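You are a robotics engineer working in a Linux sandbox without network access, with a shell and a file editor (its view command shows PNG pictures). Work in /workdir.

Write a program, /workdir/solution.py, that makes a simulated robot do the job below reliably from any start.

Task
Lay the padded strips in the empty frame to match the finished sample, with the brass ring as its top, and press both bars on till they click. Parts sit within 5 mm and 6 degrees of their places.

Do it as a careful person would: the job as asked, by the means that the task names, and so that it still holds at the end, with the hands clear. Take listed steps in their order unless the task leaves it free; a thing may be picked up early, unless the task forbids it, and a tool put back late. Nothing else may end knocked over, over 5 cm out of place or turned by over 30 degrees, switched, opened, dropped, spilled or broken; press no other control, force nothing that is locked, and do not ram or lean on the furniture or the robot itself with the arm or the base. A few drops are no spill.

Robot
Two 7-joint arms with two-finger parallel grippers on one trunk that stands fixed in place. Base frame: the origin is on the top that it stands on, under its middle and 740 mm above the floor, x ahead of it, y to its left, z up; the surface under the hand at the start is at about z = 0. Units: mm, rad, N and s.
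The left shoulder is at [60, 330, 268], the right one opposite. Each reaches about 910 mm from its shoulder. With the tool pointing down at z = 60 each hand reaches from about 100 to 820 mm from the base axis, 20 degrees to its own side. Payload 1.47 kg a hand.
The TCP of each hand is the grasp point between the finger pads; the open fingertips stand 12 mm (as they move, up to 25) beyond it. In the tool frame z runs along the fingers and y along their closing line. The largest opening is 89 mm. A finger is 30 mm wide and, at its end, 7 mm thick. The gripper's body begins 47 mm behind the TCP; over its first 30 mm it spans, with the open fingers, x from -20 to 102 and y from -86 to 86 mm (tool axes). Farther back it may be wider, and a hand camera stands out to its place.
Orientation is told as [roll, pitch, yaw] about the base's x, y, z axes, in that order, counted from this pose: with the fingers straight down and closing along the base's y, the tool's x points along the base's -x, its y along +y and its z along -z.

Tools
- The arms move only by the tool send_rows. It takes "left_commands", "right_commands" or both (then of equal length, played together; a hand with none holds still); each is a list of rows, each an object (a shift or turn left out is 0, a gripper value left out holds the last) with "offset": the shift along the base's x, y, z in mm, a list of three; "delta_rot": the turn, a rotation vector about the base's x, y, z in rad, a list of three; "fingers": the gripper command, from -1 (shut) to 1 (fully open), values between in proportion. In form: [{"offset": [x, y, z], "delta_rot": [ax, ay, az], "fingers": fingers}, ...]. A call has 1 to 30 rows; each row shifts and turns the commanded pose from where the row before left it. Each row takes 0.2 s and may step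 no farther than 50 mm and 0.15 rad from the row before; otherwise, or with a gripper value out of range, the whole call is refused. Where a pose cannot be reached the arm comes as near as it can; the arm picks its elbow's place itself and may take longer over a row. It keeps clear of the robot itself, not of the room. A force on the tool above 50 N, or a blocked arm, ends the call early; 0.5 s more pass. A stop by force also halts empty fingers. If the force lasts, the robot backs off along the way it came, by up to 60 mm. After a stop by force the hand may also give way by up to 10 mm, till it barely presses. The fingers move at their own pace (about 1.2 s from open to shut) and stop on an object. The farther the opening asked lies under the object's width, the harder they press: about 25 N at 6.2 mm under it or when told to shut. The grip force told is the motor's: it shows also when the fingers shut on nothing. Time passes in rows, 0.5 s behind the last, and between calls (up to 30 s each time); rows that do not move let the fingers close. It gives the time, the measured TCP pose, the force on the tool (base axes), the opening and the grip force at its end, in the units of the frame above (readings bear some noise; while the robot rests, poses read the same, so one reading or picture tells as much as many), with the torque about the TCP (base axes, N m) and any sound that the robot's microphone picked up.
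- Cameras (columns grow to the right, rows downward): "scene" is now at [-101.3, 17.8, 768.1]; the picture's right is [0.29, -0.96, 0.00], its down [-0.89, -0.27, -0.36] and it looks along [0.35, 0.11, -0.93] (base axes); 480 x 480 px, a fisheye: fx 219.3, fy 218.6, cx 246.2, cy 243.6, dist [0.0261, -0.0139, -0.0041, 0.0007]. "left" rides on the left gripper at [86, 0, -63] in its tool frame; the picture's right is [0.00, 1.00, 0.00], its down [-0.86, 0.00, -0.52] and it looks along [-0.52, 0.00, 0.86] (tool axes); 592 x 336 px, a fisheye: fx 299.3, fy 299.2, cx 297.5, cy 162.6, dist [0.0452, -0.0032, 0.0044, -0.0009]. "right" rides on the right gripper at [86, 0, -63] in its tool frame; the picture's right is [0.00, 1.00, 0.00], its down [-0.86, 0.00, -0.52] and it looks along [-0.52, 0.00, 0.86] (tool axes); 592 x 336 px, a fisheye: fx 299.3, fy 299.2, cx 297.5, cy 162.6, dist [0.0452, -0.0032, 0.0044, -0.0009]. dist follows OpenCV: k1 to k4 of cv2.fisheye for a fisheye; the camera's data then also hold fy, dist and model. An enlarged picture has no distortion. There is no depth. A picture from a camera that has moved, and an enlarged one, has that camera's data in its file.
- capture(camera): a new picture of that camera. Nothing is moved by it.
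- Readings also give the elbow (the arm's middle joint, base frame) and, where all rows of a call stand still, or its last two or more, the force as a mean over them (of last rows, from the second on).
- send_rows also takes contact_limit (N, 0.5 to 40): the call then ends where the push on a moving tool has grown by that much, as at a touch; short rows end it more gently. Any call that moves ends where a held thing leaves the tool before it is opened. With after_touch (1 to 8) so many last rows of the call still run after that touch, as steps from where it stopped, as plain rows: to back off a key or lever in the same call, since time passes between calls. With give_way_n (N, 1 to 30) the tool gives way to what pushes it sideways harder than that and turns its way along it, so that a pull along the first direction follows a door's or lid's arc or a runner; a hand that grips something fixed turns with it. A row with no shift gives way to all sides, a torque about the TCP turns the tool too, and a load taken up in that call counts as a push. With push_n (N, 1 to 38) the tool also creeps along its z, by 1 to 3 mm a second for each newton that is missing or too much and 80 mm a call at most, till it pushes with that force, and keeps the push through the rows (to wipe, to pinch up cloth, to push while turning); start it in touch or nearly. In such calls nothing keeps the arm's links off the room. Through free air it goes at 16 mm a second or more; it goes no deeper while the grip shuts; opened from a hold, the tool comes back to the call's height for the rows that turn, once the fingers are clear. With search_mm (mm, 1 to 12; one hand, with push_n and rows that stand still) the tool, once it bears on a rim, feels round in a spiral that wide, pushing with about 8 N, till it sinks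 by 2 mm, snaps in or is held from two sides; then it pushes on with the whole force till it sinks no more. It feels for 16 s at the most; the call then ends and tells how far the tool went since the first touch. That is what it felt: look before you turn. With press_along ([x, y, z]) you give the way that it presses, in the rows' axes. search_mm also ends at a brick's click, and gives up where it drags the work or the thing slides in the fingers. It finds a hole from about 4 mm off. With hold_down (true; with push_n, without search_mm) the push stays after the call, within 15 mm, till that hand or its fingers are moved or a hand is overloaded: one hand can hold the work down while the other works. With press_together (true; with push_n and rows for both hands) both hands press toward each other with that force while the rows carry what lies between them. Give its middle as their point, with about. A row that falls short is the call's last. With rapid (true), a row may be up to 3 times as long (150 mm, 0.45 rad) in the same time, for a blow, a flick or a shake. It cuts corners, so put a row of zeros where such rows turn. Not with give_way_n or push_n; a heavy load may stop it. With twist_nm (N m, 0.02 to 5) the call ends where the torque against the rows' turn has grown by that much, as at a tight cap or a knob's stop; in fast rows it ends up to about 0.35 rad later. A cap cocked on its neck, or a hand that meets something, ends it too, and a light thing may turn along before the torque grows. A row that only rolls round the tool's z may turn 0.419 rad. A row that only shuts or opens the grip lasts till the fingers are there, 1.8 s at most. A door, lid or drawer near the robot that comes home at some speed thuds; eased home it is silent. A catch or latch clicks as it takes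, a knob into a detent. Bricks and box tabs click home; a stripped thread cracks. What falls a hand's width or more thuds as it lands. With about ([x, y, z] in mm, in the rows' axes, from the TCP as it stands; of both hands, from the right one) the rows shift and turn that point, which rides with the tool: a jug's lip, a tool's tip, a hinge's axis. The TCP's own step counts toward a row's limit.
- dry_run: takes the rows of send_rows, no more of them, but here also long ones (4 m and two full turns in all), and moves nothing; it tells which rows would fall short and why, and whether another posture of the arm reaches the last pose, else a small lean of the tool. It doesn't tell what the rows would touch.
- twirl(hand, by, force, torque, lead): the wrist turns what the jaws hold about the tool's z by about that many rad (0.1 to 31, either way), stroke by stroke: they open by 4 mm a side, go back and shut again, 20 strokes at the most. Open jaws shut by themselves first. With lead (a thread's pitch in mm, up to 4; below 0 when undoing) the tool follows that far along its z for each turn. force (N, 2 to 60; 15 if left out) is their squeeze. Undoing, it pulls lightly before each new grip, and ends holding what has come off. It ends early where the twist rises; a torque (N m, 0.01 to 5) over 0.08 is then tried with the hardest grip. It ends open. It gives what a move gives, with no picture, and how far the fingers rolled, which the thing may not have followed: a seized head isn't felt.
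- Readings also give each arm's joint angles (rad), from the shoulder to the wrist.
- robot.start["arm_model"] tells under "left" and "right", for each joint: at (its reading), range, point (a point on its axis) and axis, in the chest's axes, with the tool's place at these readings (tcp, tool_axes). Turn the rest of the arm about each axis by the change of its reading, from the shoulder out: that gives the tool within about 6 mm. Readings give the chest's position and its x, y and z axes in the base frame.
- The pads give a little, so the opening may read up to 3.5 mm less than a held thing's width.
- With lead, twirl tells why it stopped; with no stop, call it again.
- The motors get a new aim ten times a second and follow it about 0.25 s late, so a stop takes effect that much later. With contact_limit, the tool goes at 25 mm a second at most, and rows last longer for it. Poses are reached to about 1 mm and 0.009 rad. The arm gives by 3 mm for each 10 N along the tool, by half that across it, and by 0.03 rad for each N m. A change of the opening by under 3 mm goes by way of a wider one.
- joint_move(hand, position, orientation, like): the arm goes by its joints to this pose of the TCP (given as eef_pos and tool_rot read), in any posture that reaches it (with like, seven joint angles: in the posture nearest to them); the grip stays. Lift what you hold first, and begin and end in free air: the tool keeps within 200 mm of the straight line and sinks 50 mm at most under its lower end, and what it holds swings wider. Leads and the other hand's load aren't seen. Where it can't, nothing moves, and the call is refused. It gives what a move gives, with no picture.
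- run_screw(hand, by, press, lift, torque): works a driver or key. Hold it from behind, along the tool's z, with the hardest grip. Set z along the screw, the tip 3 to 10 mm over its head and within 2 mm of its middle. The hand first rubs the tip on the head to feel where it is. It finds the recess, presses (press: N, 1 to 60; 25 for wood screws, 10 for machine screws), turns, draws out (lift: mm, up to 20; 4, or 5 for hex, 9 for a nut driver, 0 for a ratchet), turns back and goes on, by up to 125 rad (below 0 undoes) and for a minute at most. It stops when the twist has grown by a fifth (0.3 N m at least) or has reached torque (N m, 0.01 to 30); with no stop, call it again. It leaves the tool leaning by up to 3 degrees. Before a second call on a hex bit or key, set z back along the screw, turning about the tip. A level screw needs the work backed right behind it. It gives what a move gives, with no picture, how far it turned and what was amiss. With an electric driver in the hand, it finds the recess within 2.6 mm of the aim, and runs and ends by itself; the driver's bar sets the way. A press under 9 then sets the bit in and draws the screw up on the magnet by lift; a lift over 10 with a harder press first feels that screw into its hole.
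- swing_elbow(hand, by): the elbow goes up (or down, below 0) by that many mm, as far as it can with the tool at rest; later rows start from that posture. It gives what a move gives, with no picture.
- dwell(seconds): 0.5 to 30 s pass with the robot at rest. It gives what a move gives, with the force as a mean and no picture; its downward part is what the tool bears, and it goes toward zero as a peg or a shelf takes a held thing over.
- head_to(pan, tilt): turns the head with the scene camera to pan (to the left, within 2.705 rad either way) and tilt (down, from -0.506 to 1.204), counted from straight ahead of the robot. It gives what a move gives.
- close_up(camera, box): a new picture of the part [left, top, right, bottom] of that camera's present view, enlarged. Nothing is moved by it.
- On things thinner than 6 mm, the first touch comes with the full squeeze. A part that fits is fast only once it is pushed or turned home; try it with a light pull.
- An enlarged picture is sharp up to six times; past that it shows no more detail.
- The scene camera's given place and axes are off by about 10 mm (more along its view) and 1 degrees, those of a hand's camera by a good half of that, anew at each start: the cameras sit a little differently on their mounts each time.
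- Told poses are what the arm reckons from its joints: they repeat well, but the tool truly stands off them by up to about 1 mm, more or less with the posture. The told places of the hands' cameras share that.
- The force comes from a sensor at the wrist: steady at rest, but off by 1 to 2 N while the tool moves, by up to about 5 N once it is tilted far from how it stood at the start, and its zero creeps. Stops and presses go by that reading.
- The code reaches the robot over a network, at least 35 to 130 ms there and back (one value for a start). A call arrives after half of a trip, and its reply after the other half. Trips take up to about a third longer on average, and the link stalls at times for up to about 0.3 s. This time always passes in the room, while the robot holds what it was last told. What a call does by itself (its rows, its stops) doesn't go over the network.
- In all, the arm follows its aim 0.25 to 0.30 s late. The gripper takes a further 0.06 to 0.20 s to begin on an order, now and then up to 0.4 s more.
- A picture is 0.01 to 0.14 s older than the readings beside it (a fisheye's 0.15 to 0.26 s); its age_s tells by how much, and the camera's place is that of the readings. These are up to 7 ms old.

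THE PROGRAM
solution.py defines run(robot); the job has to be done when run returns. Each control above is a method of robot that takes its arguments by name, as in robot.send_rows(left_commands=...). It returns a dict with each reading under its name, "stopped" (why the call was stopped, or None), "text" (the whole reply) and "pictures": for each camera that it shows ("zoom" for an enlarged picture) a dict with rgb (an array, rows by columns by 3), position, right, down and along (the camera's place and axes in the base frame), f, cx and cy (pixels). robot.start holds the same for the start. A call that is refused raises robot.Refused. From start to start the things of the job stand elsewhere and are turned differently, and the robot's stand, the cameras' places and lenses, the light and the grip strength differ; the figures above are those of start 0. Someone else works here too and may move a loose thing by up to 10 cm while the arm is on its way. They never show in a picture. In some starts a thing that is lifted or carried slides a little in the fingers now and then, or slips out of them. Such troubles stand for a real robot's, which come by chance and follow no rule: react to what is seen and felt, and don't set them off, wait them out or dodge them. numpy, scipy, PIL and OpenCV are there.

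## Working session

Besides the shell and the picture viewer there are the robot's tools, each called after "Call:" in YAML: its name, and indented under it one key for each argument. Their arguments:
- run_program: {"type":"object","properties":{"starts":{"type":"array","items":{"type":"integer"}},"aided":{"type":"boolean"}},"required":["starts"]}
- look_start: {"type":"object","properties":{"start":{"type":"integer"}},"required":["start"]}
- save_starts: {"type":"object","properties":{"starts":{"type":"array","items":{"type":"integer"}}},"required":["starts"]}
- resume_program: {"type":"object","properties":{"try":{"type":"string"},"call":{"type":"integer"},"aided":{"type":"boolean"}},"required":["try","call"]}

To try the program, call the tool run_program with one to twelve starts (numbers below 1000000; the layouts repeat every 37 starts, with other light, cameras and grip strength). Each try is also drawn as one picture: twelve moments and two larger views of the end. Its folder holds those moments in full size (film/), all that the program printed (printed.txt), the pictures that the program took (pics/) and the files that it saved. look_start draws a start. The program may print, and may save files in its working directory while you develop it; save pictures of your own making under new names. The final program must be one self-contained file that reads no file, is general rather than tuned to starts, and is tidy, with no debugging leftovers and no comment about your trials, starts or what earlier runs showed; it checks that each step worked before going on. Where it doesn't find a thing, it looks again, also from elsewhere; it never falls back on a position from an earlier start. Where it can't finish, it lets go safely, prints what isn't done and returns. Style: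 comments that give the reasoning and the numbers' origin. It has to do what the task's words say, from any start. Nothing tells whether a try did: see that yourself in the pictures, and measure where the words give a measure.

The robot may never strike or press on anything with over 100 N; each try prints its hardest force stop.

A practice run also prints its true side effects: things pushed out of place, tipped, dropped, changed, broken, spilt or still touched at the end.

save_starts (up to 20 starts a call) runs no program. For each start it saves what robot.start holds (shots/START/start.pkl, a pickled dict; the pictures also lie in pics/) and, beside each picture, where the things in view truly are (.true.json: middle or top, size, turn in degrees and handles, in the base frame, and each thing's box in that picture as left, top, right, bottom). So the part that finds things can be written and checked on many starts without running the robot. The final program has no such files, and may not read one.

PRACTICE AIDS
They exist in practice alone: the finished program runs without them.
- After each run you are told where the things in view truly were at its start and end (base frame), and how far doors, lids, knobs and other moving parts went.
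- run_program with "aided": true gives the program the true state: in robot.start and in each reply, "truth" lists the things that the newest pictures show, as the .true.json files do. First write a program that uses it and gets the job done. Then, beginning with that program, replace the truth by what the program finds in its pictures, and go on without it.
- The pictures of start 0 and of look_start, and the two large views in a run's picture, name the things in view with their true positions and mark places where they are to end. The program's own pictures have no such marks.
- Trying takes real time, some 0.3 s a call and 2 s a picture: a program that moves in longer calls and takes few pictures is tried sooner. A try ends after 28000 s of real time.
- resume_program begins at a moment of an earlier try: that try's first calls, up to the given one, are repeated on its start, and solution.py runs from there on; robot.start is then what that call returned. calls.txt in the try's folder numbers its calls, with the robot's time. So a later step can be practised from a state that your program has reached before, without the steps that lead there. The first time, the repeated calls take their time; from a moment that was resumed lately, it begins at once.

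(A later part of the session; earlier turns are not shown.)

```bash
cd /workdir && sed -n 1,560p src/e_job.py
```

```text
# ---------------------------------------------------------------------------- the job

DEPTH = 5.5       # how far the tips reach down a strip's sides; it drops that far when let go
ASIDE = 3.5       # how far off its place a strip is lowered: more than all errors together
OVERRUN = 0.4     # how far past its place it is slid, which closes up the ones before it
DEEP = 10.0       # the same for a part that is to be tipped: loosened, it still stays between them
TIPPED = 0.65     # how far it is tipped in the hand; the lower finger then just clears the table
SWEEP = 24.0      # the level stroke with which the upper finger rolls it the rest of the way
HOVER = 112.0     # from this height the hand's camera sees all four rails
SNAP = 1.5        # how far a bar sinks as it clicks, felt with the fingertips
DIP = 8.0         # in a tight gap, how much lower one end is held than the middle
STEPS = 24        # allowed for one part; it needs two, and two more each time it is put down
TOP = FLOOR + HIGH
LEANS = (0, 0.3, -0.3, 0.45, -0.45, 0.6, -0.6, 0.85, -0.85)   # of a hand, to get past the robot


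@dataclass
class Grasp:
    arm: Arm
    part: Part
    tool: Pose
    held: Pose      # the part in the tool's axes
    width: float    # of the part between the fingers
    opening: float  # of the fingers on their way down
    direct: bool    # held like this, the part can go straight to its place
    slid: bool = False    # it may hang lower or more aslant than held says
    tries: int = 0        # how often it has set out for its place in this hold


def load_of(part, held):
    """A held part as balls in the tool's axes."""
    radius = part.half[2] + 2
    ends = held([(radius - 2 - part.half[0], 0, 0), (part.half[0] + 2 - radius, 0, 0)])
    return chain(*ends, radius)


def best_offset(half):
    """Where along a part it is best held: the camera sees 68 mm of it, and the end must show."""
    return min(0, 68 - half)


def near_any(point, places):
    return any(np.linalg.norm((point - place)[:2]) < 28 for place in places)


def lifted(tool, by):
    """Drawn back along the fingers."""
    return tool.shifted(-by * tool.R[:, 2])


class Job:
    def __init__(self, robot):
        self.robot, self.readings, self.furniture = robot, dict(robot.start), []
        self.arms = [Arm(robot, hand, self.readings, self.furniture) for hand in HANDS]
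        self.arms[0].other, self.arms[1].other = self.arms[::-1]
        self.scene_mount = np.zeros(6)
        self.frame = self.sample = self.lay = self.chart = self.holding = None
        self.parts, self.ready = [], False
        self.pushed_from = []   # where the fingers have gone down to push something

    # ------------------------------------------------------------------------ finding things

    def scene(self, box=None):
        if box is None:
            return View(self.robot.capture(camera="scene")["pictures"]["scene"], self.scene_mount)
        reply = self.robot.close_up(camera="scene", box=[int(np.clip(v, 0, 480)) for v in box])
        return View(reply["pictures"]["zoom"], self.scene_mount)

    def block_sample(self, view):
        view.block_box(self.sample, (-130, -150, -50), (130, 150, 20))

    def read_the_sample(self):
        """Looks up the pattern, enlarged so that its seams show."""
        for pan in (0.0, 0.3, -0.3):
            # At this tilt the picture's middle rows hold the whole table and the easel.
            self.robot.head_to(pan=pan, tilt=1.1)
            self.robot.dwell(seconds=0.5)
            u, v = find_sample(self.scene())
            found = read_sample(self.scene((u - 45, v - 45, u + 45, v + 45)))
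            if found:
                break
        else:
            raise Trouble("the sample can't be made out")
        if pan:
            self.robot.head_to(pan=0.0, tilt=1.1)
            self.robot.dwell(seconds=0.5)
        self.sample, self.lay, colours = found
        self.parts = []
        for n, x, y, length, along_x in cabin():
            along = self.lay @ (X if along_x else Y)
            slot = Pose(self.lay @ (x, y, FLOOR + HIGH / 2), np.array([along, np.cross(Z, along), Z]).T)
            self.parts.append(Part(colours[n], (length, WIDE if n else SQUARE, HIGH), slot))
        for side in (1, -1):
            self.parts.append(Part("brown", BAR, Pose((0, side * PEG_ACROSS, RAIL + BAR[2] / 2))))

    def survey(self):
        """Charts the table from the scene camera, with both arms out of the way."""
        for arm in self.arms:
            arm.park()
        views = [self.scene(box) for box in ((50, 135, 260, 345), (146, 120, 346, 320),
                                             (232, 135, 442, 345))]
        body = np.vstack([POLE] + [arm.body() for arm in self.arms])
        for view in views:
            view.block_balls(body[:, :3], body[:, 3] + 8)
            self.block_sample(view)
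        self.chart = Chart(views, (-40, -1020), (820, 1020))
        # The easel: the leaning sample with all behind it, and the ledge that it stands on.
        foot = Pose.flat(*self.sample.p[:2], 0, np.arctan2(*self.sample.R[1::-1, 0]))
        self.furniture[:] = self.chart.find_walls() + [
            (self.sample, (-118, -125, -200), (118, 145, 8)), (foot, (-105, -75, 0), (105, 150, 35))]

    def calibrate(self, arm):
        """Finds the hand camera's true place, and with it the frame's; then feels for the felt."""
        for _ in range(3):
            bearing = np.arctan2(*(self.frame.p - arm.shoulder)[1::-1])
            views, turns = [], (0.5, 1.7, 2.9, 4.1, 5.5)
            for k, psi in enumerate(turns):
                z = (215, 150)[k % 2]
                # The camera's axis leans 0.55 rad back toward the tool.
                poses = [Pose.flat(*self.frame.p[:2], z, bearing + psi + more)
                         @ Pose(X * (CAMERA[0] - 0.42 * (z + 50)), DOWN) for more in (0, 0.25, -0.25)]
                poses = [p.shifted(-back * turn(Z, bearing) @ X) for back in (0, 50, 100) for p in poses]
                good = np.flatnonzero(arm.feasible(poses, arm.opening)[1] > 10)
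                if len(good):
                    arm.travel(poses[good[0]])
                    views.append(arm.look())
                    if len(views) == 1:
                        self.spot_frame(views[0])
            found = len(views) >= 3 and fit_mount(views, self.frame)
            if found:
                arm.mount, self.frame = found
                break
            self.survey()
            self.spot_frame(self.chart)
        else:
            raise Trouble(f"the {arm.hand} hand's views of the frame don't agree")
        R = turn(Z, -0.3) @ straight_down(arm.pose)
        poses = [Pose(self.frame.p + (FLOOR + fingertip(0)) * Z + back * turn(Z, bearing) @ X, R)
                 for back in (0, -60, 60)]
        good = np.flatnonzero(arm.feasible(poses, 0)[1] > 5)
        if len(good):
            touch = poses[good[0]]
            arm.travel(lifted(touch, 70))
            arm.move(lifted(touch, 10), opening=0)
            arm.grip(0)
            if not arm.feel(lifted(touch, -4), 2.5, step=1.5):
                arm.tip_error = np.clip(arm.pose.p[2] - touch.p[2], -2.5, 2.5)
            arm.move(lifted(touch, 90), opening=34)

    def spot_frame(self, source):
        """Finds the frame roughly in a chart or a view, wherever it lies there."""
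        if isinstance(source, View):
            self.block_sample(source)
            source = Chart([source], self.frame.p[:2] - 260, self.frame.p[:2] + 260)
        found = source.find_frame()
        if found is None:
            return False
        frame, ring_seen = found
        # Once the work has begun, a yellow piece in the hand could pass for the ring.
        if self.ready or not ring_seen:
            if self.frame is None:
                return False
            quarters = np.round(wrap(self.frame.yaw - frame.yaw) / (np.pi / 2))
            frame = slid(frame, (0, 0, quarters * np.pi / 2))
        self.frame = frame
        return True

    def check_frame(self, arm, view):
        """Measures the frame anew: sliding strips in shifts it, and someone may have moved it."""
        covered = [np.sign(p.slot.p[1]) for p in self.parts if p.is_bar and p.done]
        found = fit_frame(view, self.frame, covered)
        if found is None:
            poses = [arm.pose.shifted((0, 0, up)) for up in (120, 70)]
            for pose, gap in zip(poses, arm.feasible(poses, arm.opening)[1]):
                if gap > 5:
                    arm.move(pose)
                    self.spot_frame(arm.look())
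                    break
            return False
        self.frame = found
        return True

    def blobs(self, chart, colour):
        """The chart's patches of a colour that may be loose parts."""
        allowed = self.free_table(chart.points)
        if colour == "brown":
            allowed &= (~chart.within(self.frame, np.array([OUTER, OUTER]), 9)
                        | chart.within(self.frame, np.array([INNER, INNER]), -12))
        if colour == "yellow":
            allowed &= ~chart.within(self.frame @ Pose(Y * RING), np.array([17, 17]))
        for part in self.parts:
            if part.done and kind(part) == colour:
                allowed &= ~chart.within(self.frame @ part.slot, part.half, 7)
        # A strip that fell may show its grey backing.
        turned_over = colour not in ("white", "brown") and any(
            part.fell and not part.done and kind(part) == colour for part in self.parts)
        return chart.blobs(colour, allowed) + (self.blobs(chart, "white") if turned_over else [])

    def assign(self, chart, parts):
        """Gives these parts the chart's patches that suit their lengths and are no other's."""
        for colour in {kind(part) for part in parts}:
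            wanted = [part for part in parts if kind(part) == colour]
            others = [p for p in self.parts if kind(p) == colour and p.pose and p not in wanted]
            blobs = [b for b in self.blobs(chart, colour)
                     if not near_any(b.pose.p, [p.pose.p for p in others if not p.done])]
            # The further columns stand for not being seen: a misfit of 30 mm is as likely.
            cost = np.hstack([np.full((len(wanted), len(blobs)), 99.0), np.full((len(wanted),) * 2, 30.0)])
            for (i, part), (j, blob) in itertools.product(enumerate(wanted), enumerate(blobs)):
                short = part.size[0] - blob.length
                if not near_any(blob.pose.p, part.mirages):
                    cost[i, j] = 12 + short / 10 if blob.cut and short > 12 else abs(short)
            for i, j in zip(*linear_sum_assignment(cost)):
                if j < len(blobs):
                    wanted[i].pose = Pose(blobs[j].pose.p * (1, 1, 0) + 13 * Z, blobs[j].pose.R)

    def resurvey(self):
        """Finds all loose parts anew; those out of the scene camera's sight keep their places."""
        self.survey()
        loose = [p for p in self.parts if not p.done and (
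            p.pose is None or self.chart.seen[self.chart.within(Pose(p.pose.p), p.half)].all())]
        for part in loose:
            part.pose = None
        self.assign(self.chart, loose)

    def search(self, part):
        """Takes a few wide views with the hands, first of what the scene camera can't see."""
        points = self.chart.points[::8, ::8]
        # The parts are laid out for both hands to reach, round the frame.
        likely = np.where(self.chart.seen[::8, ::8], 0.05, 1.0) * self.free_table(points)
        likely *= np.exp(-(np.linalg.norm(points - self.frame.p, axis=-1) / 600) ** 4)
        poses = [Pose.flat(x, y, 250, yaw) @ Pose(R=DOWN) for x, y, yaw in itertools.product(
            range(100, 700, 110), range(-690, 700, 115), np.arange(8) * np.pi / 4)]
        sights = np.array([in_sight(pose, points) for pose in poses])
        free = np.array([arm.feasible(poses, arm.opening)[1] > 15 for arm in self.arms])
        for _ in range(5):
            worth = (sights * likely * part.searched).sum((1, 2)) * free
            # The arm that is down already is preferred, as a change of arms takes long.
            worth *= [[0.5 if arm.parked else 1] for arm in self.arms]
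            k, i = np.unravel_index(worth.argmax(), worth.shape)
            part.searched = part.searched * np.where(sights[i], 0.5, 1)
            self.arms[k].travel(poses[i])
            view, middle = self.view_for(part, self.arms[k]), poses[i].p[:2]
            part.searched *= np.where(sights[i] & view.shows(view.project(points)), 0.05, 1)
            self.assign(Chart([view], middle - 340, middle + 340),
                        [p for p in self.left_over() if p.pose is None])
            if part.pose:
                return
        # It may have been passed over after all; those places get another and milder look.
        part.mirages.clear()
        part.doubts += 1
        raise Trouble(f"{part} is nowhere to be seen")

    def view_for(self, part, arm):
        """A hand's view without the sample and the laid strips that could be taken for the part."""
        view = arm.look()
        self.block_sample(view)
        for other in self.parts:
            if other.done and kind(other) == kind(part):
                view.block_box(self.frame @ other.slot, -other.half - 2, other.half + 2)
        return view

    def look_at(self, part, margin=20.0, opposite=None):
        """A view of the part and that much round it: if it can be had, close, aslant and broadside.

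        Broadside, a long strip fits into the picture and shows which of its sides is cloth.
        Each view is taken from a new place, as glare or a shadow may have spoilt the last.
        """
        level, half = part.footprint()
        points = level(box_points(-(half + margin) * (1, 1, 0), (half + margin) * (1, 1, 0), 5))
        # How high the tool stands; how far the camera is behind and beside the part, by its height.
        z, slant, side, yaw = np.array(list(itertools.product(
            (115, 170, 250), (0.5, 0.25, 0.7), (0, 0.45, -0.45), np.arange(16) * np.pi / 8))).T
        height = z - CAMERA[2] - HIGH
        places = np.stack([CAMERA[0] - slant * height, side * height, z], 1)
        poses = [Pose.flat(*level.p[:2], 0, level.yaw + a) @ Pose(p, DOWN) for a, p in zip(yaw, places)]
        eyes = np.array([pose(CAMERA) for pose in poses])
        across = level.inv()(eyes)[:, 1] / height
        if opposite is None:
            across = np.abs(across)
        else:
            across *= -np.sign(level.inv()(opposite.pose.p)[1])
        liking = (25 * np.mean([in_sight(pose, points) for pose in poses], 1) - z / 60
                  + 10 * np.minimum(across, 0.45) - 3 * np.abs(slant - 0.5) - 2 * np.abs(side))
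        for eye in part.eyes:
            liking -= 3 * np.exp(-((eyes - eye) ** 2).sum(1) / 70 ** 2)
        grasp, ways = self.best_grasp(part), []
        for arm in self.arms:
            q, gaps = arm.feasible(poses, arm.opening)
            effort = np.abs(q - arm.q).max(1) / 2 + 3 * (grasp is not None and grasp.arm is not arm)
< truncated lines 292-302 >
...       return self.frame @ part.slot if part.done else part.pose

    def in_frame(self, point):
        return np.abs(self.frame.inv()(point)[:2]).max() < OUTER + 10

    def guesses(self, part, view):
        """Level poses and lengths to start from: the last known, and the view's patches."""
        around, eye = part.pose.p[:2], view.pose.p
        yield part.pose.level(), part.size[0]
        chart = Chart([view], around - 240, around + 240)
        blobs = self.blobs(chart, kind(part))
        if part.fell and kind(part) == "white":
            blobs += chart.blobs("bright", chart.within(self.frame, np.array([OUTER, OUTER])))
        for blob in blobs:
            short, fell_in = part.size[0] - blob.length, self.in_frame(blob.pose.p)
            if short > -60 and (short < 45 or blob.cut or fell_in):
                # Its middle is half-way up a tray's step, or else it fell on the strips in the frame.
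                for z in (13, 33)[:1 + fell_in]:
                    place = eye + (blob.pose.p - eye) * (eye[2] - z - 3) / (eye[2] - Chart.HEIGHT)
                    yield Pose(place - 3 * Z, blob.pose.R), blob.length

    def locate(self, part, view):
        """Finds the part in a hand's view near where it was last seen, telling it by its length."""
        fits = [Patch([view], part, guess).fit(length) for guess, length in self.guesses(part, view)]
        note("locate", part, *[(fmt(f.pose), fmt(f.length), fmt(f.score), min(f.ends)) for f in fits])
        # Parts bear out 0.7 of their area or more.
        fits = [fit for fit in fits if fit.score > max(0.4, 0.6 - 0.07 * part.doubts)
                and not near_any(fit.pose.p, part.mirages)]
        # One view doesn't tell the height, which leaves the length open by up to 10 mm.
        suiting = [fit for fit in fits if abs(fit.length - part.size[0]) < 12 + 4 * part.doubts]
        if suiting:
            part.pose = max(suiting, key=lambda fit: (
                fit.score + 0.15 * min(fit.ends) - abs(fit.length - part.size[0]) / 50
                - np.linalg.norm(fit.pose.p - part.pose.p) / 500
                - 0.2 * near_any(fit.pose.p, part.doubted))).pose
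            return True
        for fit in fits:
            if near_any(fit.pose.p, [part.pose.p]) and min(fit.ends) > 0:
                self.exchange(part, fit)
        return False

    def exchange(self, part, fit):
        """Where what was taken for the part is another strip of its colour, the two change places."""
        for other in self.left_over():
            if other is not part and kind(other) == kind(part) and abs(other.size[0] - fit.length) < 8:
                part.mirages.append(fit.pose.p)
                elsewhere = other.pose and not near_any(other.pose.p, part.mirages)
                part.pose = other.pose if elsewhere else None
                other.pose, other.mirages = fit.pose, []
                raise Trouble(f"what was taken for {part} is {other}")

    def find(self, part):
        """Looks ever more widely until a hand's view shows the part; gives that view."""
        if part.pose is None:
            self.resurvey()
        if part.pose is None:
            self.search(part)
        # Someone may have moved it by up to 100 mm.
        for margin in (20, 100):
            view = self.look_at(part, margin)
            if self.locate(part, view):
                return view
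        raise self.mirage(part, f"{part} isn't where it seemed to be")

    @staticmethod
    def mirage(part, why):
        """Gives up the part's place, so that it is next looked for elsewhere."""
        part.mirages.append(part.pose.p)
        part.pose = None
        return Trouble(why)

    def measure(self, part):
        """Finds just how the part lies, and tells whether both its ends were seen."""
        views = [self.find(part)]
        grasp, guess = self.best_grasp(part), part.pose.level()
        # The view from just over the grasp is the most exact; after doubts others are tried too.
        if grasp and part.doubts % 3 < 2:
            self.approach(grasp, part)
            views.append(self.view_for(part, grasp.arm))
        else:
            views.append(self.look_at(part, opposite=views[0]))
        grounds = (0, FLOOR, RAIL, TOP) if self.in_frame(part.pose.p) else (0, TRAY)
        while True:
            patch = Patch(views, part, guess).fit(part.size[0])
            fit = fit_lying(views, part, patch.pose, grounds)
            note("fit", part, fit.pose, q=patch.score, L=patch.length, o=fit.score, e=patch.ends, truth=true_of(part, fit.pose))
            dump("fit", views, part, guess)
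            if min(patch.score, fit.score + 0.2) < max(0.4, 0.6 - 0.05 * part.doubts):
                part.doubts += 1
                part.doubted.append(part.pose.p)
                raise Trouble(f"the views of {part} don't agree")
            part.pose, misfit = fit.pose, abs(patch.length - part.size[0])
            plain = upright(fit.pose) and not (part.is_bar and part.fell)
            if len(views) > 2 or (plain and min(patch.ends) > 0 and misfit < 6):
                break
            # A look from the other side shows a hidden end, and which side is the backing.
            views.append(self.look_at(part, opposite=views[0]))
        if misfit > 9:
            self.exchange(part, patch)
        if misfit > 9 + 3 * part.doubts:
            raise self.mirage(part, f"what was taken for {part} is {patch.length:.0f} mm long")
        return min(patch.ends) > 0 and misfit < 9

    # ------------------------------------------------------------------------ taking and moving

    def slot_tools(self, part, held):
        """The tool's poses with the part in its place, either way round."""
        return [self.frame @ part.slot @ Pose(R=turn(Z, a)) @ held.inv() for a in (0, np.pi)]

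    def overlooks(self, tool):
        """Poses turned like tool whose camera stands just inside the frame's nearest rail."""
        R = straight_down(tool)
        middle = self.frame.p + 32 * R[:, 0] + HOVER * Z
        toward = (tool.p - middle) * (1, 1, 0)
        return [Pose(middle + share * toward, R) for share in (0, 0.4, 0.8)]

    def way_in(self, arm, part, held):
        """A pose to look at the frame from and the pose that lays the part, or None."""
        ways = []
        for tool in self.slot_tools(part, held):
            # It starts above and beside its place, and the same hand presses it afterward.
            start = tool.shifted(Z * 60 + 10 * unit((tool.p - arm.shoulder) * (1, 1, 0)))
            poses = self.overlooks(tool) + [tool, start, tool.shifted(tool.R[:, 0] * held.p[0])]
            q, gaps = arm.feasible(poses, part.size[1] + 8, NO_LOAD)
            for i in range(3):
                if min(gaps[3:].min(), gaps[i] - 5) > 0:
                    cost = np.abs(q[i] - arm.q).max() + i + max(0, 25 - gaps[3]) / 10
                    ways.append((cost, poses[i], tool))
        return min(ways, key=lambda way: way[0])[1:] if ways else None

    def placers(self, part):
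        """The arms that reach the part's place."""
        held = Pose((best_offset(part.half[0]), 0, fingertip(WIDE) + HIGH / 2 - DEPTH), DOWN)
        return [arm for arm in self.arms if self.way_in(arm, part, held)]

    @staticmethod
    def holds(part, pose, skew):
        """The ways to take the part from above with the fingers turned by skew, and their costs.

        Each is a grasp that has no arm yet.
        """
        up = np.abs(pose.R[2]).argmax()
        # A part that isn't upright is taken by its face and backing, so that it can be tipped.
        ways = [(pose, 1 if up == 2 else 2)]
        if up == 2 and part.is_square:
            ways.append((pose @ Pose.flat(0, 0, 0, np.pi / 2), 1))
        elif upright(pose) and part.size[0] < 75:
            ways.append((pose, 0))
        # A bar's hard cap must lie wholly between the pads or, upside down, well under the tips.
        depth = CAP + 2 if part.is_bar and up == 2 else DEPTH if upright(pose) else DEEP
        # 5 mm at each finger; where they didn't get down, on the part or beside it, less or more.
        room = (10, 7, 14)[len(part.failed) % 3]
        for (pose, closing), flip in itertools.product(ways, (1, -1)):
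            z, y = pose.R[:, up] * np.sign(pose.R[2, up]), flip * pose.R[:, closing]
            top = Pose(pose.p + z * part.half[up], np.array([np.cross(y, z), y, z]).T)
            half, width = part.half[3 - up - closing], part.width(pose.R) if closing else part.size[0]
            opening = room + min(width / np.cos(skew) + 30 * np.tan(skew),
                                 width * np.cos(skew) + 2 * half * np.sin(skew))
            best = best_offset(half)
            offsets = {best, *(s * max(0, half - 14) for s in (-1, -0.6, -0.3, 0.3, 0.6, 1))}
            for offset, lean, twist in itertools.product(offsets, LEANS, {skew, -skew}):
                square, tool = (lifted(top @ Pose((offset, 0, -depth), turn(Z, a) @ turn(Y, lean) @ DOWN),
                                       fingertip(width)) for a in (0, twist))
                plain = (lean == skew == 0 and closing == 1 and upright(pose)
                         and -0.3 * half <= offset - best <= (half < 50) * 0.3 * half)
                # Fingers that shut askew turn the part square to them, more or less.
                yield (abs(offset - best) / 15 + abs(lean) * 10 + 2 * (closing == 0),
                       Grasp(None, part, tool, square.inv() @ pose, width, min(opening, 89), plain, skew > 0))

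    def crowding(self, part, tools, openings):
        """For each of the hand's poses, a cost of coming near other parts, rails or the table."""
        near = [(self.place_of(p), -p.half, p.half) for p in self.parts if p.pose and p is not part]
        near += [(slid(self.frame, (0, 0, k * np.pi / 2)), (-OUTER, INNER, 0), (OUTER, OUTER, RAIL))
                 for k in range(4)]
        balls = np.array([np.column_stack([tool(hand[:, :3]), hand[:, 3]])
                          for tool, hand in zip(tools, map(hand_balls, openings))])
        return (2 * np.maximum(0, 4 - box_gaps(balls, near))
                + 100 * ((balls[..., 2] - balls[..., 3]).min(1) < 2))

    def best_grasp(self, part, pose=None, skews=(0, 0.3, 0.6)):
        """The best way to take the part as it lies, or None; askew only if no other is left."""
        costs, grasps = zip(*self.holds(part, pose or part.pose, skews[0]))
        tools, ranked = [g.tool for g in grasps], []
        costs = costs + self.crowding(part, tools, [g.opening for g in grasps])
        for arm in self.arms:
            q, gaps = arm.feasible(tools + [lifted(t, 45) for t in tools], grasps[0].opening, NO_LOAD)
            gaps = gaps.reshape(2, -1).min(0)
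            for i in np.flatnonzero(gaps > 0):
                failed = sum(g.arm is arm and np.linalg.norm(g.tool.p - tools[i].p) < 15
                             and np.trace(g.tool.R.T @ tools[i].R) > 2.96 for g in part.failed)
                ranked.append((costs[i] + 20 * failed + np.abs(q[i] - arm.q).max() + 2 * arm.parked
                               + np.interp(gaps[i], (0, 3, 20), (20, 4, 0)), arm, grasps[i]))
        # Putting it down to take it anew is worth a cost of 25.
        best = (80, None)
        for cost, arm, grasp in sorted(ranked, key=lambda r: r[0]):
            if cost >= best[0]:
                break
            direct = grasp.direct and self.way_in(arm, part, grasp.held) is not None
            if cost + 25 * (not direct) < best[0]:
                best = (cost + 25 * (not direct),
                        replace(grasp, arm=arm, direct=direct, tool=lifted(grasp.tool, arm.tip_error),
                                held=grasp.held.shifted(Z * arm.tip_error)))
        return self.best_grasp(part, pose, skews[1:]) if best[1] is None and skews[1:] else best[1]

    def take(self, part):
        """Grips the part and lifts it clear, unless it lies close enough to its place to be pushed."""
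        whole = self.measure(part)
        grasp, near_home = self.best_grasp(part), self.nearly_home(part)
        # Where two pushes haven't put it right, it is taken out again.
        part.pushes += near_home
        near_home = near_home and part.pushes % 3 > 0
        if grasp is None or (len(part.failed) > 2 and not near_home):
            self.shove(part)
            return
        # With an end hidden it could be the other strip of its colour: it's put out in the open.
        arm, grasp.direct = grasp.arm, grasp.direct and whole
        self.approach(grasp, part)
        if near_home:
            if not part.is_bar:
                self.push_home(arm, part)
            self.press_home(arm, part, arm.clicks)
            return
        if arm.feel(grasp.tool):
            arm.settle(grasp.tool, 0.6)
        elif not upright(part.pose) and arm.pose.p[2] - grasp.tool.p[2] < DEEP - DEPTH + 0.5:
            # That isn't deep enough to tip it, but it is to carry it to where there is more room.
            arm.move(lifted(arm.aim, 0.7))
            grasp.slid = True
        else:
            part.failed.append(grasp)
            raise Trouble(f"the fingers didn't get down beside {part}")
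        arm.grip(0)
        note("grip", arm.hand, arm.pose, want=grasp.tool.p, width=arm.opening, direct=grasp.direct, skew=grasp.slid)
        # The opening reads about 0.2 mm under the size, so it tells a strip's width from its height.
        gripped, part.felt = arm.opening, None
        if abs(gripped + 0.2 - grasp.width) > (2.0 if grasp.width > 30 or grasp.width == STEM else 0.9):
            part.misgrips += 1
            part.fell |= part.is_bar
            widths = [w for w in map(part.width, part.rolls)
                      if abs(gripped + 0.2 - w) < (2.0 if w == STEM else 0.4)]
            if gripped < 2:
                part.doubted.append(part.pose.p)
            if gripped < STEM - 2 or not (grasp.slid or part.failed or part.misgrips > len(widths) + 1):
                part.felt = widths[0] if widths else None
                arm.grip(grasp.opening)
                raise Trouble(f"the fingers shut to {gripped:.1f} mm on {part}")
            # It lies aslant, then. On bare table it will come to lie on one of its faces.
            grasp.width, grasp.slid, grasp.direct = gripped, True, False
        part.misgrips = 0
        # The pads have put it midway between them.
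        held = arm.pose.inv() @ grasp.tool @ grasp.held
        grasp.held = Pose(held.p * (1, 0, 1), grasp.held.R)
        arm.load = load_of(part, grasp.held)
        self.holding = grasp
        # Back the way that the fingers came, which is known to be free, and then up.
        back = lifted(arm.aim, 45)
        lowest = (back(arm.load[:, :3])[:, 2] - arm.load[:, 3]).min()
        arm.move(lifted(arm.aim, 12), back, back.shifted(Z * max(0, CLUTTER + 18 - lowest)), step=15)
        self.still_held(grasp, part)
```

```bash
cd /workdir && sed -n 561,1102p src/e_job.py; cat src/f_run.py
```

```text
    def push(self, part, level, pushes, gap, newtons):
        """Makes the best of these pushes with the shut fingers; gives how far the thing went.

        Each is the point to push on and the way to go, both in level's axes, and a cost.
        The fingers go down gap mm behind that point.
        """
        options = []
        for (point, way, cost), yaw, lean in itertools.product(pushes, np.arange(8) * np.pi / 4, LEANS):
            R = turn(Z, yaw) @ turn(Y, lean) @ DOWN
            # The shut fingertips measure 30 by 14 mm.
            tips = box_points((-15, -7, fingertip(0)), (15, 7, fingertip(0))) @ R.T
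            back = unit(way) * ((tips @ unit(way)).max() + gap)
            options.append((level @ Pose(point - back - Z * tips[:, 2].min(), R),
                            level.R @ (way + gap * unit(way)), cost + 10 * abs(lean)))
        starts, ways, costs = zip(*options)
        costs, ranked = costs + self.crowding(part, starts, [0] * len(starts)), []
        for arm in self.arms:
            poses = [*starts, *(s.shifted(Z * 45) for s in starts), *map(Pose.shifted, starts, ways)]
            gaps = arm.feasible(poses, 0)[1].reshape(3, -1).min(0)
            ranked += [(costs[i] - min(gaps[i], 10) + 20 * near_any(starts[i].p, self.pushed_from), i, arm)
                       for i in np.flatnonzero(gaps > 0)]
        if not ranked:
            raise Trouble(f"no hand can get at {part or 'the frame'}")
        _, i, arm = min(ranked, key=lambda r: r[0])
        start, way, went = lifted(starts[i], arm.tip_error), ways[i], 0
        note("push", arm.hand, start, way=way, cost=_)
        self.pushed_from.append(start.p)
        arm.grip(0)
        arm.travel(start.shifted(Z * 45))
        if arm.feel(start):
            arm.feel(start.shifted(way), newtons)
            went = max(0, (arm.pose.p - start.p) @ unit(way) - gap)
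        arm.move(arm.aim.shifted(-4 * unit(way)), arm.aim.shifted(Z * 50 - 4 * unit(way)))
        arm.grip(32)
        return went * unit(way)

    def shove(self, part):
        """Pushes a part that can't be gripped by 35 mm toward more room."""
        level, half = part.footprint()
        room, outline = self.room(~self.occupied(part)), box_points(-half * (1, 1, 0), half * (1, 1, 0), 5)
        spots = [(s * X, 0) for s in (1, -1)] + [(s * Y, at) for s in (1, -1) for at in (-0.7, 0, 0.7)]
        pushes = [((X * at - way) * half, 35 * way,
                   -np.minimum(self.chart.at(room, level(outline + 35 * way)), 25).mean())
                  for way, at in spots]
        part.failed.clear()
        part.doubts += 1
        # A strip slides at under 1 N; more means that it has met something.
        part.pose = part.pose.shifted(self.push(part, level, pushes, 4, 3.0))

    def shift_frame(self):
        """Pushes the frame away from a shoulder where someone has moved it too near to work in."""
        trial, pushes = copy.copy(self), []
        # Not on the ring, and outward if it can be: trays may stand close by at its sides.
        for way in (X, -X, Y):
            for far in range(10, 101, 10):
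                trial.frame = self.frame @ Pose(way * far)
                if all(trial.placers(part) for part in self.left_over()):
                    outward = self.frame.R[0] @ way
                    pushes.append((-way * OUTER, way * (far + 10), far / 5 - 20 * outward))
                    break
        if not pushes:
            raise Trouble("no hand reaches into the frame")
        # Its place may be known only roughly; it slides at about 2 N.
        self.frame = self.frame.shifted(self.push(None, self.frame.shifted(Z * (TRAY + 1.5)), pushes, 10, 7.0))

    def free_table(self, points):
        """Which of the points are clear of the furniture and of the robot's white feet."""
        free = points[..., 0] > 0
        for arm in self.arms:
            free &= np.linalg.norm((points - arm.shoulder)[..., :2], axis=-1) > 70
        for pose, low, high in self.furniture:
            free &= box_distance(pose.inv()(points), low, high) > 5
        return free

    def occupied(self, part):
        """The chart's cells that the frame, the other loose parts, furniture or robot stand on."""
        chart = self.chart
        taken = ~self.free_table(chart.points) | chart.within(Pose(), np.array([50, 50]))
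        taken |= chart.within(self.frame, np.array([OUTER, RING + 15]), 10)
        for other in self.left_over():
            if other.pose and other is not part:
                taken |= chart.within(*other.footprint(), 5)
        return taken

    @staticmethod
    def room(free):
        """For each of the chart's cells, how far it is to the nearest one that isn't free."""
        cells = cv2.distanceTransform(np.pad(free, 1).astype(np.uint8), cv2.DIST_L2, 5)
        return cells[1:-1, 1:-1] * Chart.CELL

    def approach(self, grasp, part):
        """To 45 mm short of the grasp."""
        arm, above = grasp.arm, lifted(grasp.tool, 45)
        try:
            if np.abs(arm.postures([above])[0][0] - arm.q).max() > 0.5:
                arm.travel(above)
            arm.move(above, opening=grasp.opening)
        except Trouble:
            part.failed.append(grasp)
            raise
        if abs(arm.opening - grasp.opening) > 1.5:
            arm.grip(grasp.opening)

    def let_go(self, part, pose):
        self.holding.arm.load, self.holding, part.pose = NO_LOAD, None, pose
        part.failed, part.mirages, part.doubted = [], [], []
        part.searched, part.facing = 1.0, np.zeros(2)

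    def still_held(self, grasp, part):
        if grasp.arm.opening < grasp.width - 5:
            raise Trouble(f"{part} slipped out of the fingers")

    def in_hand(self, grasp, part, view):
        """Measures how the held part sits: between the pads it can only slide and pitch."""
        tool, best = grasp.arm.pose, (0, grasp.held)
        # Its edges can't be told against another part of its colour.
        view = copy.copy(view)
        for other in self.parts:
            if other is not part and other.pose and kind(other) == kind(part):
                view.block_box(self.place_of(other), -other.half - 3, other.half + 3)
        for along in sorted(np.arange(-198, 199, 9), key=abs):
            guess = grasp.held @ Pose(X * along)
            if abs(guess.p[0]) < part.half[0] + 10 and best[0] < 0.55:
                # Most often it sits as it was taken, so that is believed more readily.
                for belief, depth, pitch in ((1.0, 0.3, 0.004), (0.8, 2.5, 0.08)):
                    fit = fit_part([view], part, tool @ guess, (5, 0.5, depth, 0.002, pitch, 0.005),
                                   (5, 2.5, 1))
                    # The end under the camera tells the place well; the far one only roughly.
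                    near, far = fit.ends[::1 if guess.R[0, 0] > 0 else -1]
                    sure = (fit.score * top_agrees(view, part, fit.pose) * belief
                            * (near if near >= 0 else far / 2) * (0.8 if along else 1))
                    best = max(best, (sure, tool.inv() @ fit.pose), key=lambda b: b[0])
        note("in hand", grasp.held, best[1], sure=best[0])
        dump("hand", [view], part, tool @ grasp.held, tool=tool)
        return best

    def free_spots(self, grasp, part, axes):
        """Where the held part, turned to axes and any yaw, can be put: (x, y, yaw, tool), best first."""
        arm, chart, free = grasp.arm, self.chart, ~self.occupied(part)
        # Closing fills in the places of the parts that have been taken away since.
        room = np.maximum(*(self.room(free & (cv2.morphologyEx(
            np.uint8(chart.like[ground] > 0.5), cv2.MORPH_CLOSE, chart.disc(22)) > 0))
            for ground in ("wood", "tray")))
        balls = np.vstack([hand_balls(grasp.width + 8), arm.load])
        # Close to the robot the hands can hardly turn, and the floor there passes for the table.
        places = chart.points[::12, ::12][room[::12, ::12] > 30] * (1, 1, 0)
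        places, spots = places[places[:, 0] > 240], []
        for yaw in np.arange(0, 2 * np.pi, np.pi / 8):
            tool = part.resting(0, 0, turn(Z, yaw) @ axes, 0) @ grasp.held.inv()
            centres = tool(balls[:, :3])
            low = centres[:, 2] - balls[:, 3] < CLUTTER
            spare = (chart.at(room, places[:, None] + centres[low]) - balls[low, 3]).min(1)
            # The chart is good to about 10 mm.
            spots += [(np.linalg.norm(p - arm.pose.p) / 200 + np.linalg.norm(p - self.frame.p) / 100
                       - min(s, 45) / 8 + 5 * near_any(p, part.put),
                       *p[:2], yaw, tool.shifted(p)) for p, s in zip(places, spare) if s > 12]
        spots = sorted(spots, key=lambda spot: spot[0])[:900]
        if not spots:
            return []
        q, gaps = arm.feasible([spot[-1].shifted(Z * up) for up in (0, 65) for spot in spots],
                               grasp.width + 8)
        order = sorted(np.flatnonzero(gaps.reshape(2, -1).min(0) > 12),
                       key=lambda i: spots[i][0] + np.abs(q[i] - arm.q).max())
        return [spots[i][1:] for i in order]

    def set_down(self, grasp, part):
        """Puts the part where it can be taken better, tipping it a quarter turn toward upright."""
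        arm, up = grasp.arm, np.abs(part.pose.R[2]).argmax()
        y, z = grasp.held.R[1].round(), np.eye(3)[up] * np.sign(part.pose.R[2, up])
        level = np.array([np.cross(y, z), y, z])
        # Rolled about x, the face that looks along +y or -y comes up.
        way = 0 if upright(part.pose) or grasp.slid else level[1, 2] or 1
        spots = self.free_spots(grasp, part, turn(X, way * TIPPED) @ level)
        grasp.tries += 1
        if not spots:
            raise Trouble(f"there is no room to put {part} down")

        def outcome(spot):
            return part.resting(*spot[:2], turn(Z, spot[2]) @ turn(X, way * np.pi / 2) @ level, 0)

        def handy(spot):
            again = self.best_grasp(part, outcome(spot), skews=(0,))
            return again and again.direct

        placers = self.placers(part)
        likely = [spot for spot in spots
                  if any(270 < np.hypot(*(spot[:2] - a.shoulder[:2])) < 660 for a in placers)]
        spot = next(filter(handy, likely[:8]), (likely or spots)[0])
        tool = spot[-1]
        note("set down", np.array(spot[:3]), tool, way=way)
        part.put.append(outcome(spot).p)
        arm.travel(tool.shifted(Z * 65))
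        self.still_held(grasp, part)
        if arm.feel(tool.shifted(Z * (TRAY + 8)), 3.0, step=5):
            arm.feel(tool.shifted(Z * -6), 2.0, step=2)
        if grasp.slid or arm.pose.p[2] > tool.p[2] + TRAY + 4:
            # If it hangs aslant, its lower end touches first; 8 N turn it level between the pads.
            arm.feel(tool.shifted(Z * -6), 8.0)
        note("down", arm.pose, want=tool.p, force=arm.force)
        if arm.pose.p[2] > tool.p[2] + TRAY + 8 and not grasp.slid:
            raise Trouble(f"{part} met something above the table")
        arm.grip(grasp.width + (4.5 if way else 8))
        self.let_go(part, outcome(spot))
        part.fell |= bool(way or grasp.slid)
        if way:
            part.facing = part.pose.R[:2, 2]
            # Loosened, it leans back on the upper finger, which rolls it over its edge.
            arm.move(arm.aim.shifted(turn(Z, spot[2]) @ Y * -way * SWEEP + 2 * Z), step=4)
        arm.move(lifted(arm.aim, 20), lifted(arm.aim, 20).shifted(Z * 50), step=20)
        peek(arm, part)

    # ------------------------------------------------------------------------ laying

    def over_frame(self, grasp, part):
        """Carries the part over the frame and measures both; gives the pose that lays it."""
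        arm = grasp.arm
        for _ in range(3):
            way = self.way_in(arm, part, grasp.held)
            if way is None:
                break
            arm.travel(way[0])
            self.still_held(grasp, part)
            view, hover = arm.look(), arm.aim
            held = self.check_hold(grasp, part, view)
            if held is None:
                part.doubts += 1
                grasp.slid, grasp.direct = True, False
                raise Trouble(f"{part} doesn't sit in the fingers as it was taken")
            grasp.held, arm.load = held, load_of(part, held)
            # Held near its end, the hand's own small turns would swing the other end too far.
            if abs(held.p[0]) > 0.7 * part.half[0] + 2:
                break
            view.block_box(hover @ held, -part.half - 2, part.half + 2)
            if self.check_frame(arm, view):
                note("frame", self.frame)
                return max(self.slot_tools(part, held), key=lambda t: t.R[:, 1] @ way[1].R[:, 1])
        grasp.direct = False
        raise Trouble(f"{part} can't be laid as it is held, or the frame isn't where it was")

    def check_hold(self, grasp, part, view):
        """How the part sits in the hand, or None. A slide is believed once two views show it."""
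        arm, hover, pale = grasp.arm, grasp.arm.aim, part.colour in CHECKS
        asides = [hover.shifted(hover.R @ by) for by in
                  ((110, 0, 0), (0, 150, 0), (0, -150, 0), (70, 0, 0), (0, 0, -80))]
        poses = [p for p, gap in zip(asides, arm.feasible(asides, arm.opening)[1]) if gap > 5]
        # Pale cloth in the hand's shadow hardly shows against the felt, so it isn't tried there.
        poses = [None] * (not pale) + poses
        # One that has pitched between the pads still fits a level hold by about 0.55.
        need = 0.3 if pale else max(0.3, 0.62 - 0.1 * part.doubts)
        seen, best = [grasp.held], (need, None)
        for k, pose in enumerate(poses):
            if pose:
                arm.move(pose)
                view = arm.look()
            self.still_held(grasp, part)
            sure, held = self.in_hand(grasp, part, view)
            if sure > 0.3:
                if any(abs(held.p[0] - other.p[0]) < 3 for other in seen):
                    best = max(best, (sure, held), key=lambda b: b[0])
                seen.append(held)
            if best[1] and best[0] > (0.6 if pale else 0.75) - 0.05 * k:
                break
        return best[1]

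    def room_for_tips(self, grasp, tool):
        """How far over the pose tool the fingertips stay just above the strips that lie there."""
        reach = fingertip(grasp.width) + grasp.arm.tip_error
        tips = tool([(x, s * (grasp.width / 2 + 3.5), reach) for x in (-15, 15) for s in (1, -1)])
        over_strips = any(box_distance((self.frame @ p.slot).inv()(tips)[:, :2], -p.half[:2],
                                       p.half[:2]).min() < 2 for p in self.parts if p.done)
        return (TOP + 1.0 - tips[:, 2].min()) * over_strips

    def free_sides(self, part):
        """The ways along and across a strip's place in which nothing has been laid yet."""
        away, axis = self.frame.R @ self.lay @ (-1, 1, 0), self.frame.R @ part.slot.R[:, 0]
        return axis * (axis @ away), away - axis * (axis @ away)

    def lay_strip(self, grasp, part):
        arm = grasp.arm
        home = self.over_frame(grasp, part)
        rise = max(1.2, self.room_for_tips(grasp, home))
        along, across = self.free_sides(part)
        against_rail = (self.frame.R @ part.slot.p) @ across > INNER - WIDE
        # After a misfit it starts farther off, to sweep home whatever stuck out into its place;
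        # but toward a rail's pegs there are only 5.5 mm, so the middle of that is tried first.
        aside, by_pegs = ((ASIDE, 3.2), (9, 4.2), (16, 2))[part.misfits % 3]
        by_along, by_across = (way * (by_pegs if against_rail and abs(way @ self.frame.R[:, 1]) > 0.5 else aside)
                               for way in (along, across))
        note("lay", home, rise=rise, tight=against_rail, aside=aside)
        start = home.shifted(by_along + by_across)
        arm.move(start.shifted(Z * 60), start.shifted(Z * (HIGH + 8)))
        part.misfits += 1
        if against_rail:
            # The gap is hardly wider than the strip. The rail is lower than the strips, so this
            # one is first slid against them over it; then its leading end is dipped, to meet
            # the end rail while the other end still clears the one opposite.
            step = RAIL - FLOOR
            high = self.lower(grasp, part, start.shifted(Z * step), max(rise - step, 2.5))
            level = home.shifted(by_along - OVERRUN * across + Z * (step + high))
            arm.move(level, step=2)
            arm.settle(level)
            note("level", arm.pose, want=level.p, force=arm.force)
            middle = Pose((self.frame @ part.slot).p)
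            dipped = middle @ Pose(R=turn(np.cross(along, Z), DIP / part.half[0])) @ middle.inv() @ home
            # It no longer presses on its neighbours, or it would drag the frame along by them.
            end = dipped.shifted(Z * max(DIP + high - 0.5, self.room_for_tips(grasp, dipped))
                                 - 2 * OVERRUN * along)
            lag = (arm.aim.p - arm.pose.p) * (1, 1, 0)
            end = end.shifted(Z * self.lower(grasp, part, end.shifted(by_along + lag), 0))
        else:
            end = home.shifted(Z * self.lower(grasp, part, start, rise) - OVERRUN * (along + across))
        arm.move(end, step=2)
        arm.settle(end)
        note("end", arm.pose, want=end.p, force=arm.force, turn=rotvec(end.R @ arm.pose.R.T))
        self.still_held(grasp, part)
        arm.grip(grasp.width + 7)
        self.let_go(part, self.frame @ part.slot)
        self.press_home(arm, part, arm.clicks)

    @staticmethod
    def lower(grasp, part, floor, height):
        """Lowers the held part to that height over the pose floor; gives the height it's left at."""
        arm = grasp.arm
        if arm.feel(floor.shifted(Z * height), 3.0):
            return height
        met = arm.pose.p[2] - floor.p[2]
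        note("lower", arm.pose, met=met, force=arm.force)
        # Rails and strips stand 8 to 18 mm over the felt. A touch much lower than that only
        # means that the part hangs low in the fingers; a higher one, that it hangs aslant.
        if met > HIGH + 1:
            grasp.slid, grasp.direct = True, False
        if met > 4.5:
            raise Trouble(f"{part} met something {met:.1f} mm too high")
        return max(height, met + 1)

    def nearly_home(self, part):
        """Whether the part lies flat in its place, or a strip so near that a finger can't go between."""
        off = (self.frame @ part.slot).inv() @ part.pose
        if not upright(off) or abs(off.p[2]) > 3:
            return False
        if part.is_bar:
            return np.abs(off.p).max() < 3 and abs(np.sin(off.yaw)) < 0.04
        along, across = np.array(self.free_sides(part)) @ (part.pose.p - self.frame(part.slot.p))
        skew = np.sin(2 * off.yaw) / 2 if part.is_square else np.sin(off.yaw)
        return -3 < along < part.half[0] and -3 < across < 25 and abs(skew) < 0.35

    def push_home(self, arm, part):
        """Pushes a strip into its place with the shut fingers, from the side and then the end."""
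        along, across = self.free_sides(part)
        tool = max(self.slot_tools(part, Pose(Z * (fingertip(0) + HIGH / 2 - DEPTH), DOWN)),
                   key=lambda t: t.R[:, 1] @ arm.pose.R[:, 1]).shifted(Z * arm.tip_error)
        corners = part.pose(box_points(-part.half, part.half)) - self.frame(part.slot.p)
        # In line with an outermost strip there may stand a peg; the fingers pass outside it.
        outward = (self.frame.R @ part.slot.p) @ across
        past_peg = across * np.sign(outward) * 9 * (abs(outward) > INNER - WIDE)
        # The shut fingertips measure 14 by 30 mm.
        for way, half, finger, abreast in ((across, part.half[1], 7, along * (corners.mean(0) @ along)),
                                           (along, part.half[0], 15, past_peg)):
            out = (corners @ way).max() - half
            if out > 1.5:
                end = tool.shifted(abreast + way * (half + finger - OVERRUN))
                start = end.shifted(way * (out + 4))
                note("push", start, out=out)
                arm.travel(lifted(start, 40))
                arm.grip(0)
                if arm.feel(start, 3.0):
                    arm.move(end, step=3)
                    arm.settle(end)
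                elif out > 5:
                    # Less than that may be the error of the look alone.
                    raise Trouble(f"the fingers didn't get down beside {part}")
                peek(arm, part)
                arm.move(arm.aim.shifted(way * 2), lifted(arm.aim.shifted(way * 2), 40))

    def press(self, arm, point, newtons):
        """Presses on a point with the shut fingertips; gives how much higher it felt it."""
        touch = Pose(point + Z * (fingertip(0) + arm.tip_error), straight_down(arm.pose))
        above = lifted(touch, 14)
        if np.linalg.norm((arm.pose.p - touch.p)[:2]) > 2 or arm.opening > 2:
            arm.move(Pose((*arm.aim.p[:2], max(above.p[2], arm.aim.p[2] + 9)), arm.aim.R), above)
            arm.grip(0)
        arm.feel(lifted(touch, -3 - 0.4 * newtons), newtons, step=2.0)
        note("press", newtons, high=arm.pose.p[2] - touch.p[2], force=arm.force)
        return arm.pose.p[2] - touch.p[2]

    def press_home(self, arm, part, clicks):
        """Presses on a part that lies in its place, and calls it done if it lies as it should."""
        place = self.frame @ part.slot
        if part.is_bar:
            # Free of the fingers, it centres itself on the pegs as it is pressed.
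            for side, newtons in ((0, 10.0), (1, 25.0), (-1, 25.0), (0, 25.0)):
                # Over a peg, or as near to it as the arm reaches.
                points = place([(side * along, 0, BAR[2] / 2 - SNAP) for along in (PEG_ALONG, 55, 30, 0)])
                gaps = arm.feasible([Pose(p + Z * fingertip(0), arm.aim.R) for p in points], 0)[1]
                proud = self.press(arm, points[np.argmax([*(gaps[:-1] > 0), True])], newtons)
                part.clicked |= arm.clicks > clicks
                # Still on top of a peg, it isn't forced; but a click can jolt the hand back as far.
                if abs(proud) < 2 if part.clicked else abs(proud) > PEG - 3:
                    break
            if not part.clicked:
                print(f"no click was heard from {part}")
        else:
            # A light touch tells whether it lies on the felt; a firm one frees it if it's wedged.
            proud = self.press(arm, place(Z * HIGH / 2), 3.0)
            if proud > 1.5:
                proud = self.press(arm, place(Z * HIGH / 2), 12.0)
        part.done = abs(proud) < 2
        arm.move(arm.aim.shifted(Z * 8), arm.aim.shifted(Z * 55), opening=32)
        if not part.done:
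            part.fell |= part.is_bar
            raise Trouble(f"{part} doesn't lie flat in its place: its top is off by {proud:.1f} mm")
        part.pose = place

    def fit_bar(self, grasp, part):
        arm, clicks, part.clicked = grasp.arm, grasp.arm.clicks, False
        home = self.over_frame(grasp, part)
        middle = self.frame @ part.slot
        arm.move(home.shifted(Z * 50), home.shifted(Z * (PEG + 5)))
        # The pegs' chamfers catch it from 1.3 mm off. If it comes down on their tops instead,
        # it is tried that much to each side and turned each way, as along, across and yaw.
        for by in [(0, 0, 0), *(s * np.diag([1.4, 1.1, 0.014])[i] for i in (1, 0, 2) for s in (1, -1)),
                   *box_points((-1.6, -1.3, 0), (1.6, 1.3, 0))[::2]]:
            above = (slid(middle, by) @ middle.inv() @ home).shifted(Z * (PEG + 2.5))
            arm.move(arm.aim.shifted(Z * (above.p[2] - arm.aim.p[2])), above)
            arm.settle(above)
            arm.feel(arm.aim.shifted(Z * -PEG), 8.0, step=1.5)
            note("on pegs", np.array(by), high=arm.pose.p[2] - home.p[2], force=arm.force)
            self.still_held(grasp, part)
            if arm.pose.p[2] - home.p[2] < PEG - 3:
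                break
        else:
            raise Trouble(f"{part} doesn't find the pegs")
        arm.grip(grasp.width + 10)
        self.let_go(part, middle)
        self.press_home(arm, part, clicks)

    # ------------------------------------------------------------------------ the whole

    def prepare(self):
        """Reads the sample, finds the frame and the parts, and fits the cameras to them."""
        if not self.furniture:
            # Nothing is known of the room yet, but straight up from the start the way is free.
            for arm in self.arms:
                arm.joint_move(PARKED)
        self.read_the_sample()
        self.survey()
        if not self.spot_frame(self.chart):
            raise Trouble("the frame can't be found")
        first = self.frame
        for arm in sorted(self.arms, key=lambda a: -np.linalg.norm(a.shoulder - self.frame.p)):
            self.calibrate(arm)
            note("calibrated", arm.hand, self.frame, mount=arm.mount * (1, 1, 1, 100, 100, 100), tip=arm.tip_error)
        # The frame, now known well, shows how far the scene camera's told place is off,
        # provided that it still stands where that camera first saw it.
        self.survey()
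        seen = self.chart.find_frame()
        if seen and np.linalg.norm(first.p - seen[0].p) < 6 and np.linalg.norm(self.frame.p - first.p) < 40:
            off = self.frame.p - seen[0].p
            self.scene_mount[:3] += off @ self.chart.views[0].told.R
            self.sample = self.sample.shifted(off)
        else:
            self.spot_frame(self.chart)
        self.resurvey()
        self.ready = True
        save(self, "prep")

    def step(self):
        """The next thing to do, from what is known now."""
        grasp = self.holding
        if not self.ready:
            self.prepare()
        elif grasp is None and not self.placers(self.left_over()[0]):
            self.shift_frame()
        elif grasp is None:
            self.take(self.left_over()[0])
        elif not grasp.direct or grasp.tries > 1:
            # After two failures in one hold, the hold itself is in doubt.
            grasp.slid |= grasp.tries > 1
            self.set_down(grasp, grasp.part)
        else:
            grasp.tries += 1
            (self.fit_bar if grasp.part.is_bar else self.lay_strip)(grasp, grasp.part)

    def left_over(self):
        return [part for part in self.parts if not part.done]

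    def recover(self):
        """After trouble: a lost part is written off, and the hands go up out of the clutter."""
        grasp = self.holding
        if grasp:
            # Fingers that have lost their part need a moment to shut.
            grasp.arm.call("dwell", seconds=0.5)
            if grasp.arm.opening < grasp.width - 5:
                fell_at = grasp.arm.pose @ grasp.held
                self.let_go(grasp.part, Pose.flat(*fell_at.p[:2], 13, fell_at.yaw))
                grasp.part.fell = True
        for arm in self.arms:
            if arm.pose.p[2] < 95:
                arm.move(arm.aim.shifted(Z * (100 - arm.aim.p[2])), step=15, contact_limit=20)
            if not self.ready:
                # The scene camera is needed next.
                arm.park()

    def attempt(self, action):
        """Tells whether the action went through; if not, says why and makes the hands safe."""
        for next_action in (action, self.recover):
            try:
                next_action()
                return next_action is action
            except FAILURES as why:
                print(why)
        return False

    def work(self):
        """Steps on until all is done, or until STEPS in a row have finished no part."""
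        fruitless = 0
        while (self.left_over() or not self.ready) and fruitless < STEPS:
            before = len(self.left_over())
            self.attempt(self.step)
            fruitless += 1 if self.ready else STEPS / 4
            if len(self.left_over()) < before:
                fruitless = 0
                save(self, "p%02d" % (18 - len(self.left_over())))
                note("saved", 18 - len(self.left_over()), real=time.time() - T0)

    def release_here(self):
        """Lowers what is held onto whatever lies under it and lets go."""
        grasp, arm = self.holding, self.holding.arm
        arm.feel(Pose((*arm.aim.p[:2], 20), arm.aim.R), 3.0)
        arm.grip(grasp.width + 12)
        self.let_go(grasp.part, None)
        self.recover()

    def leave(self):
        """Puts down what is still held and takes both hands away."""
        if self.holding:
            self.attempt(lambda: self.set_down(self.holding, self.holding.part))
        if self.holding:
            self.attempt(self.release_here)
        for arm in self.arms:
            self.attempt(arm.park)


def run(robot):
    job = Job(robot)
    job.work()
    job.leave()
    if not job.ready:
        print("Not done: the sample or the frame couldn't be made out, so nothing was laid.")
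    elif job.left_over():
        print("Not done:", ", ".join(map(str, job.left_over())))
    else:
        print("All strips are laid and both bars are on.")
```

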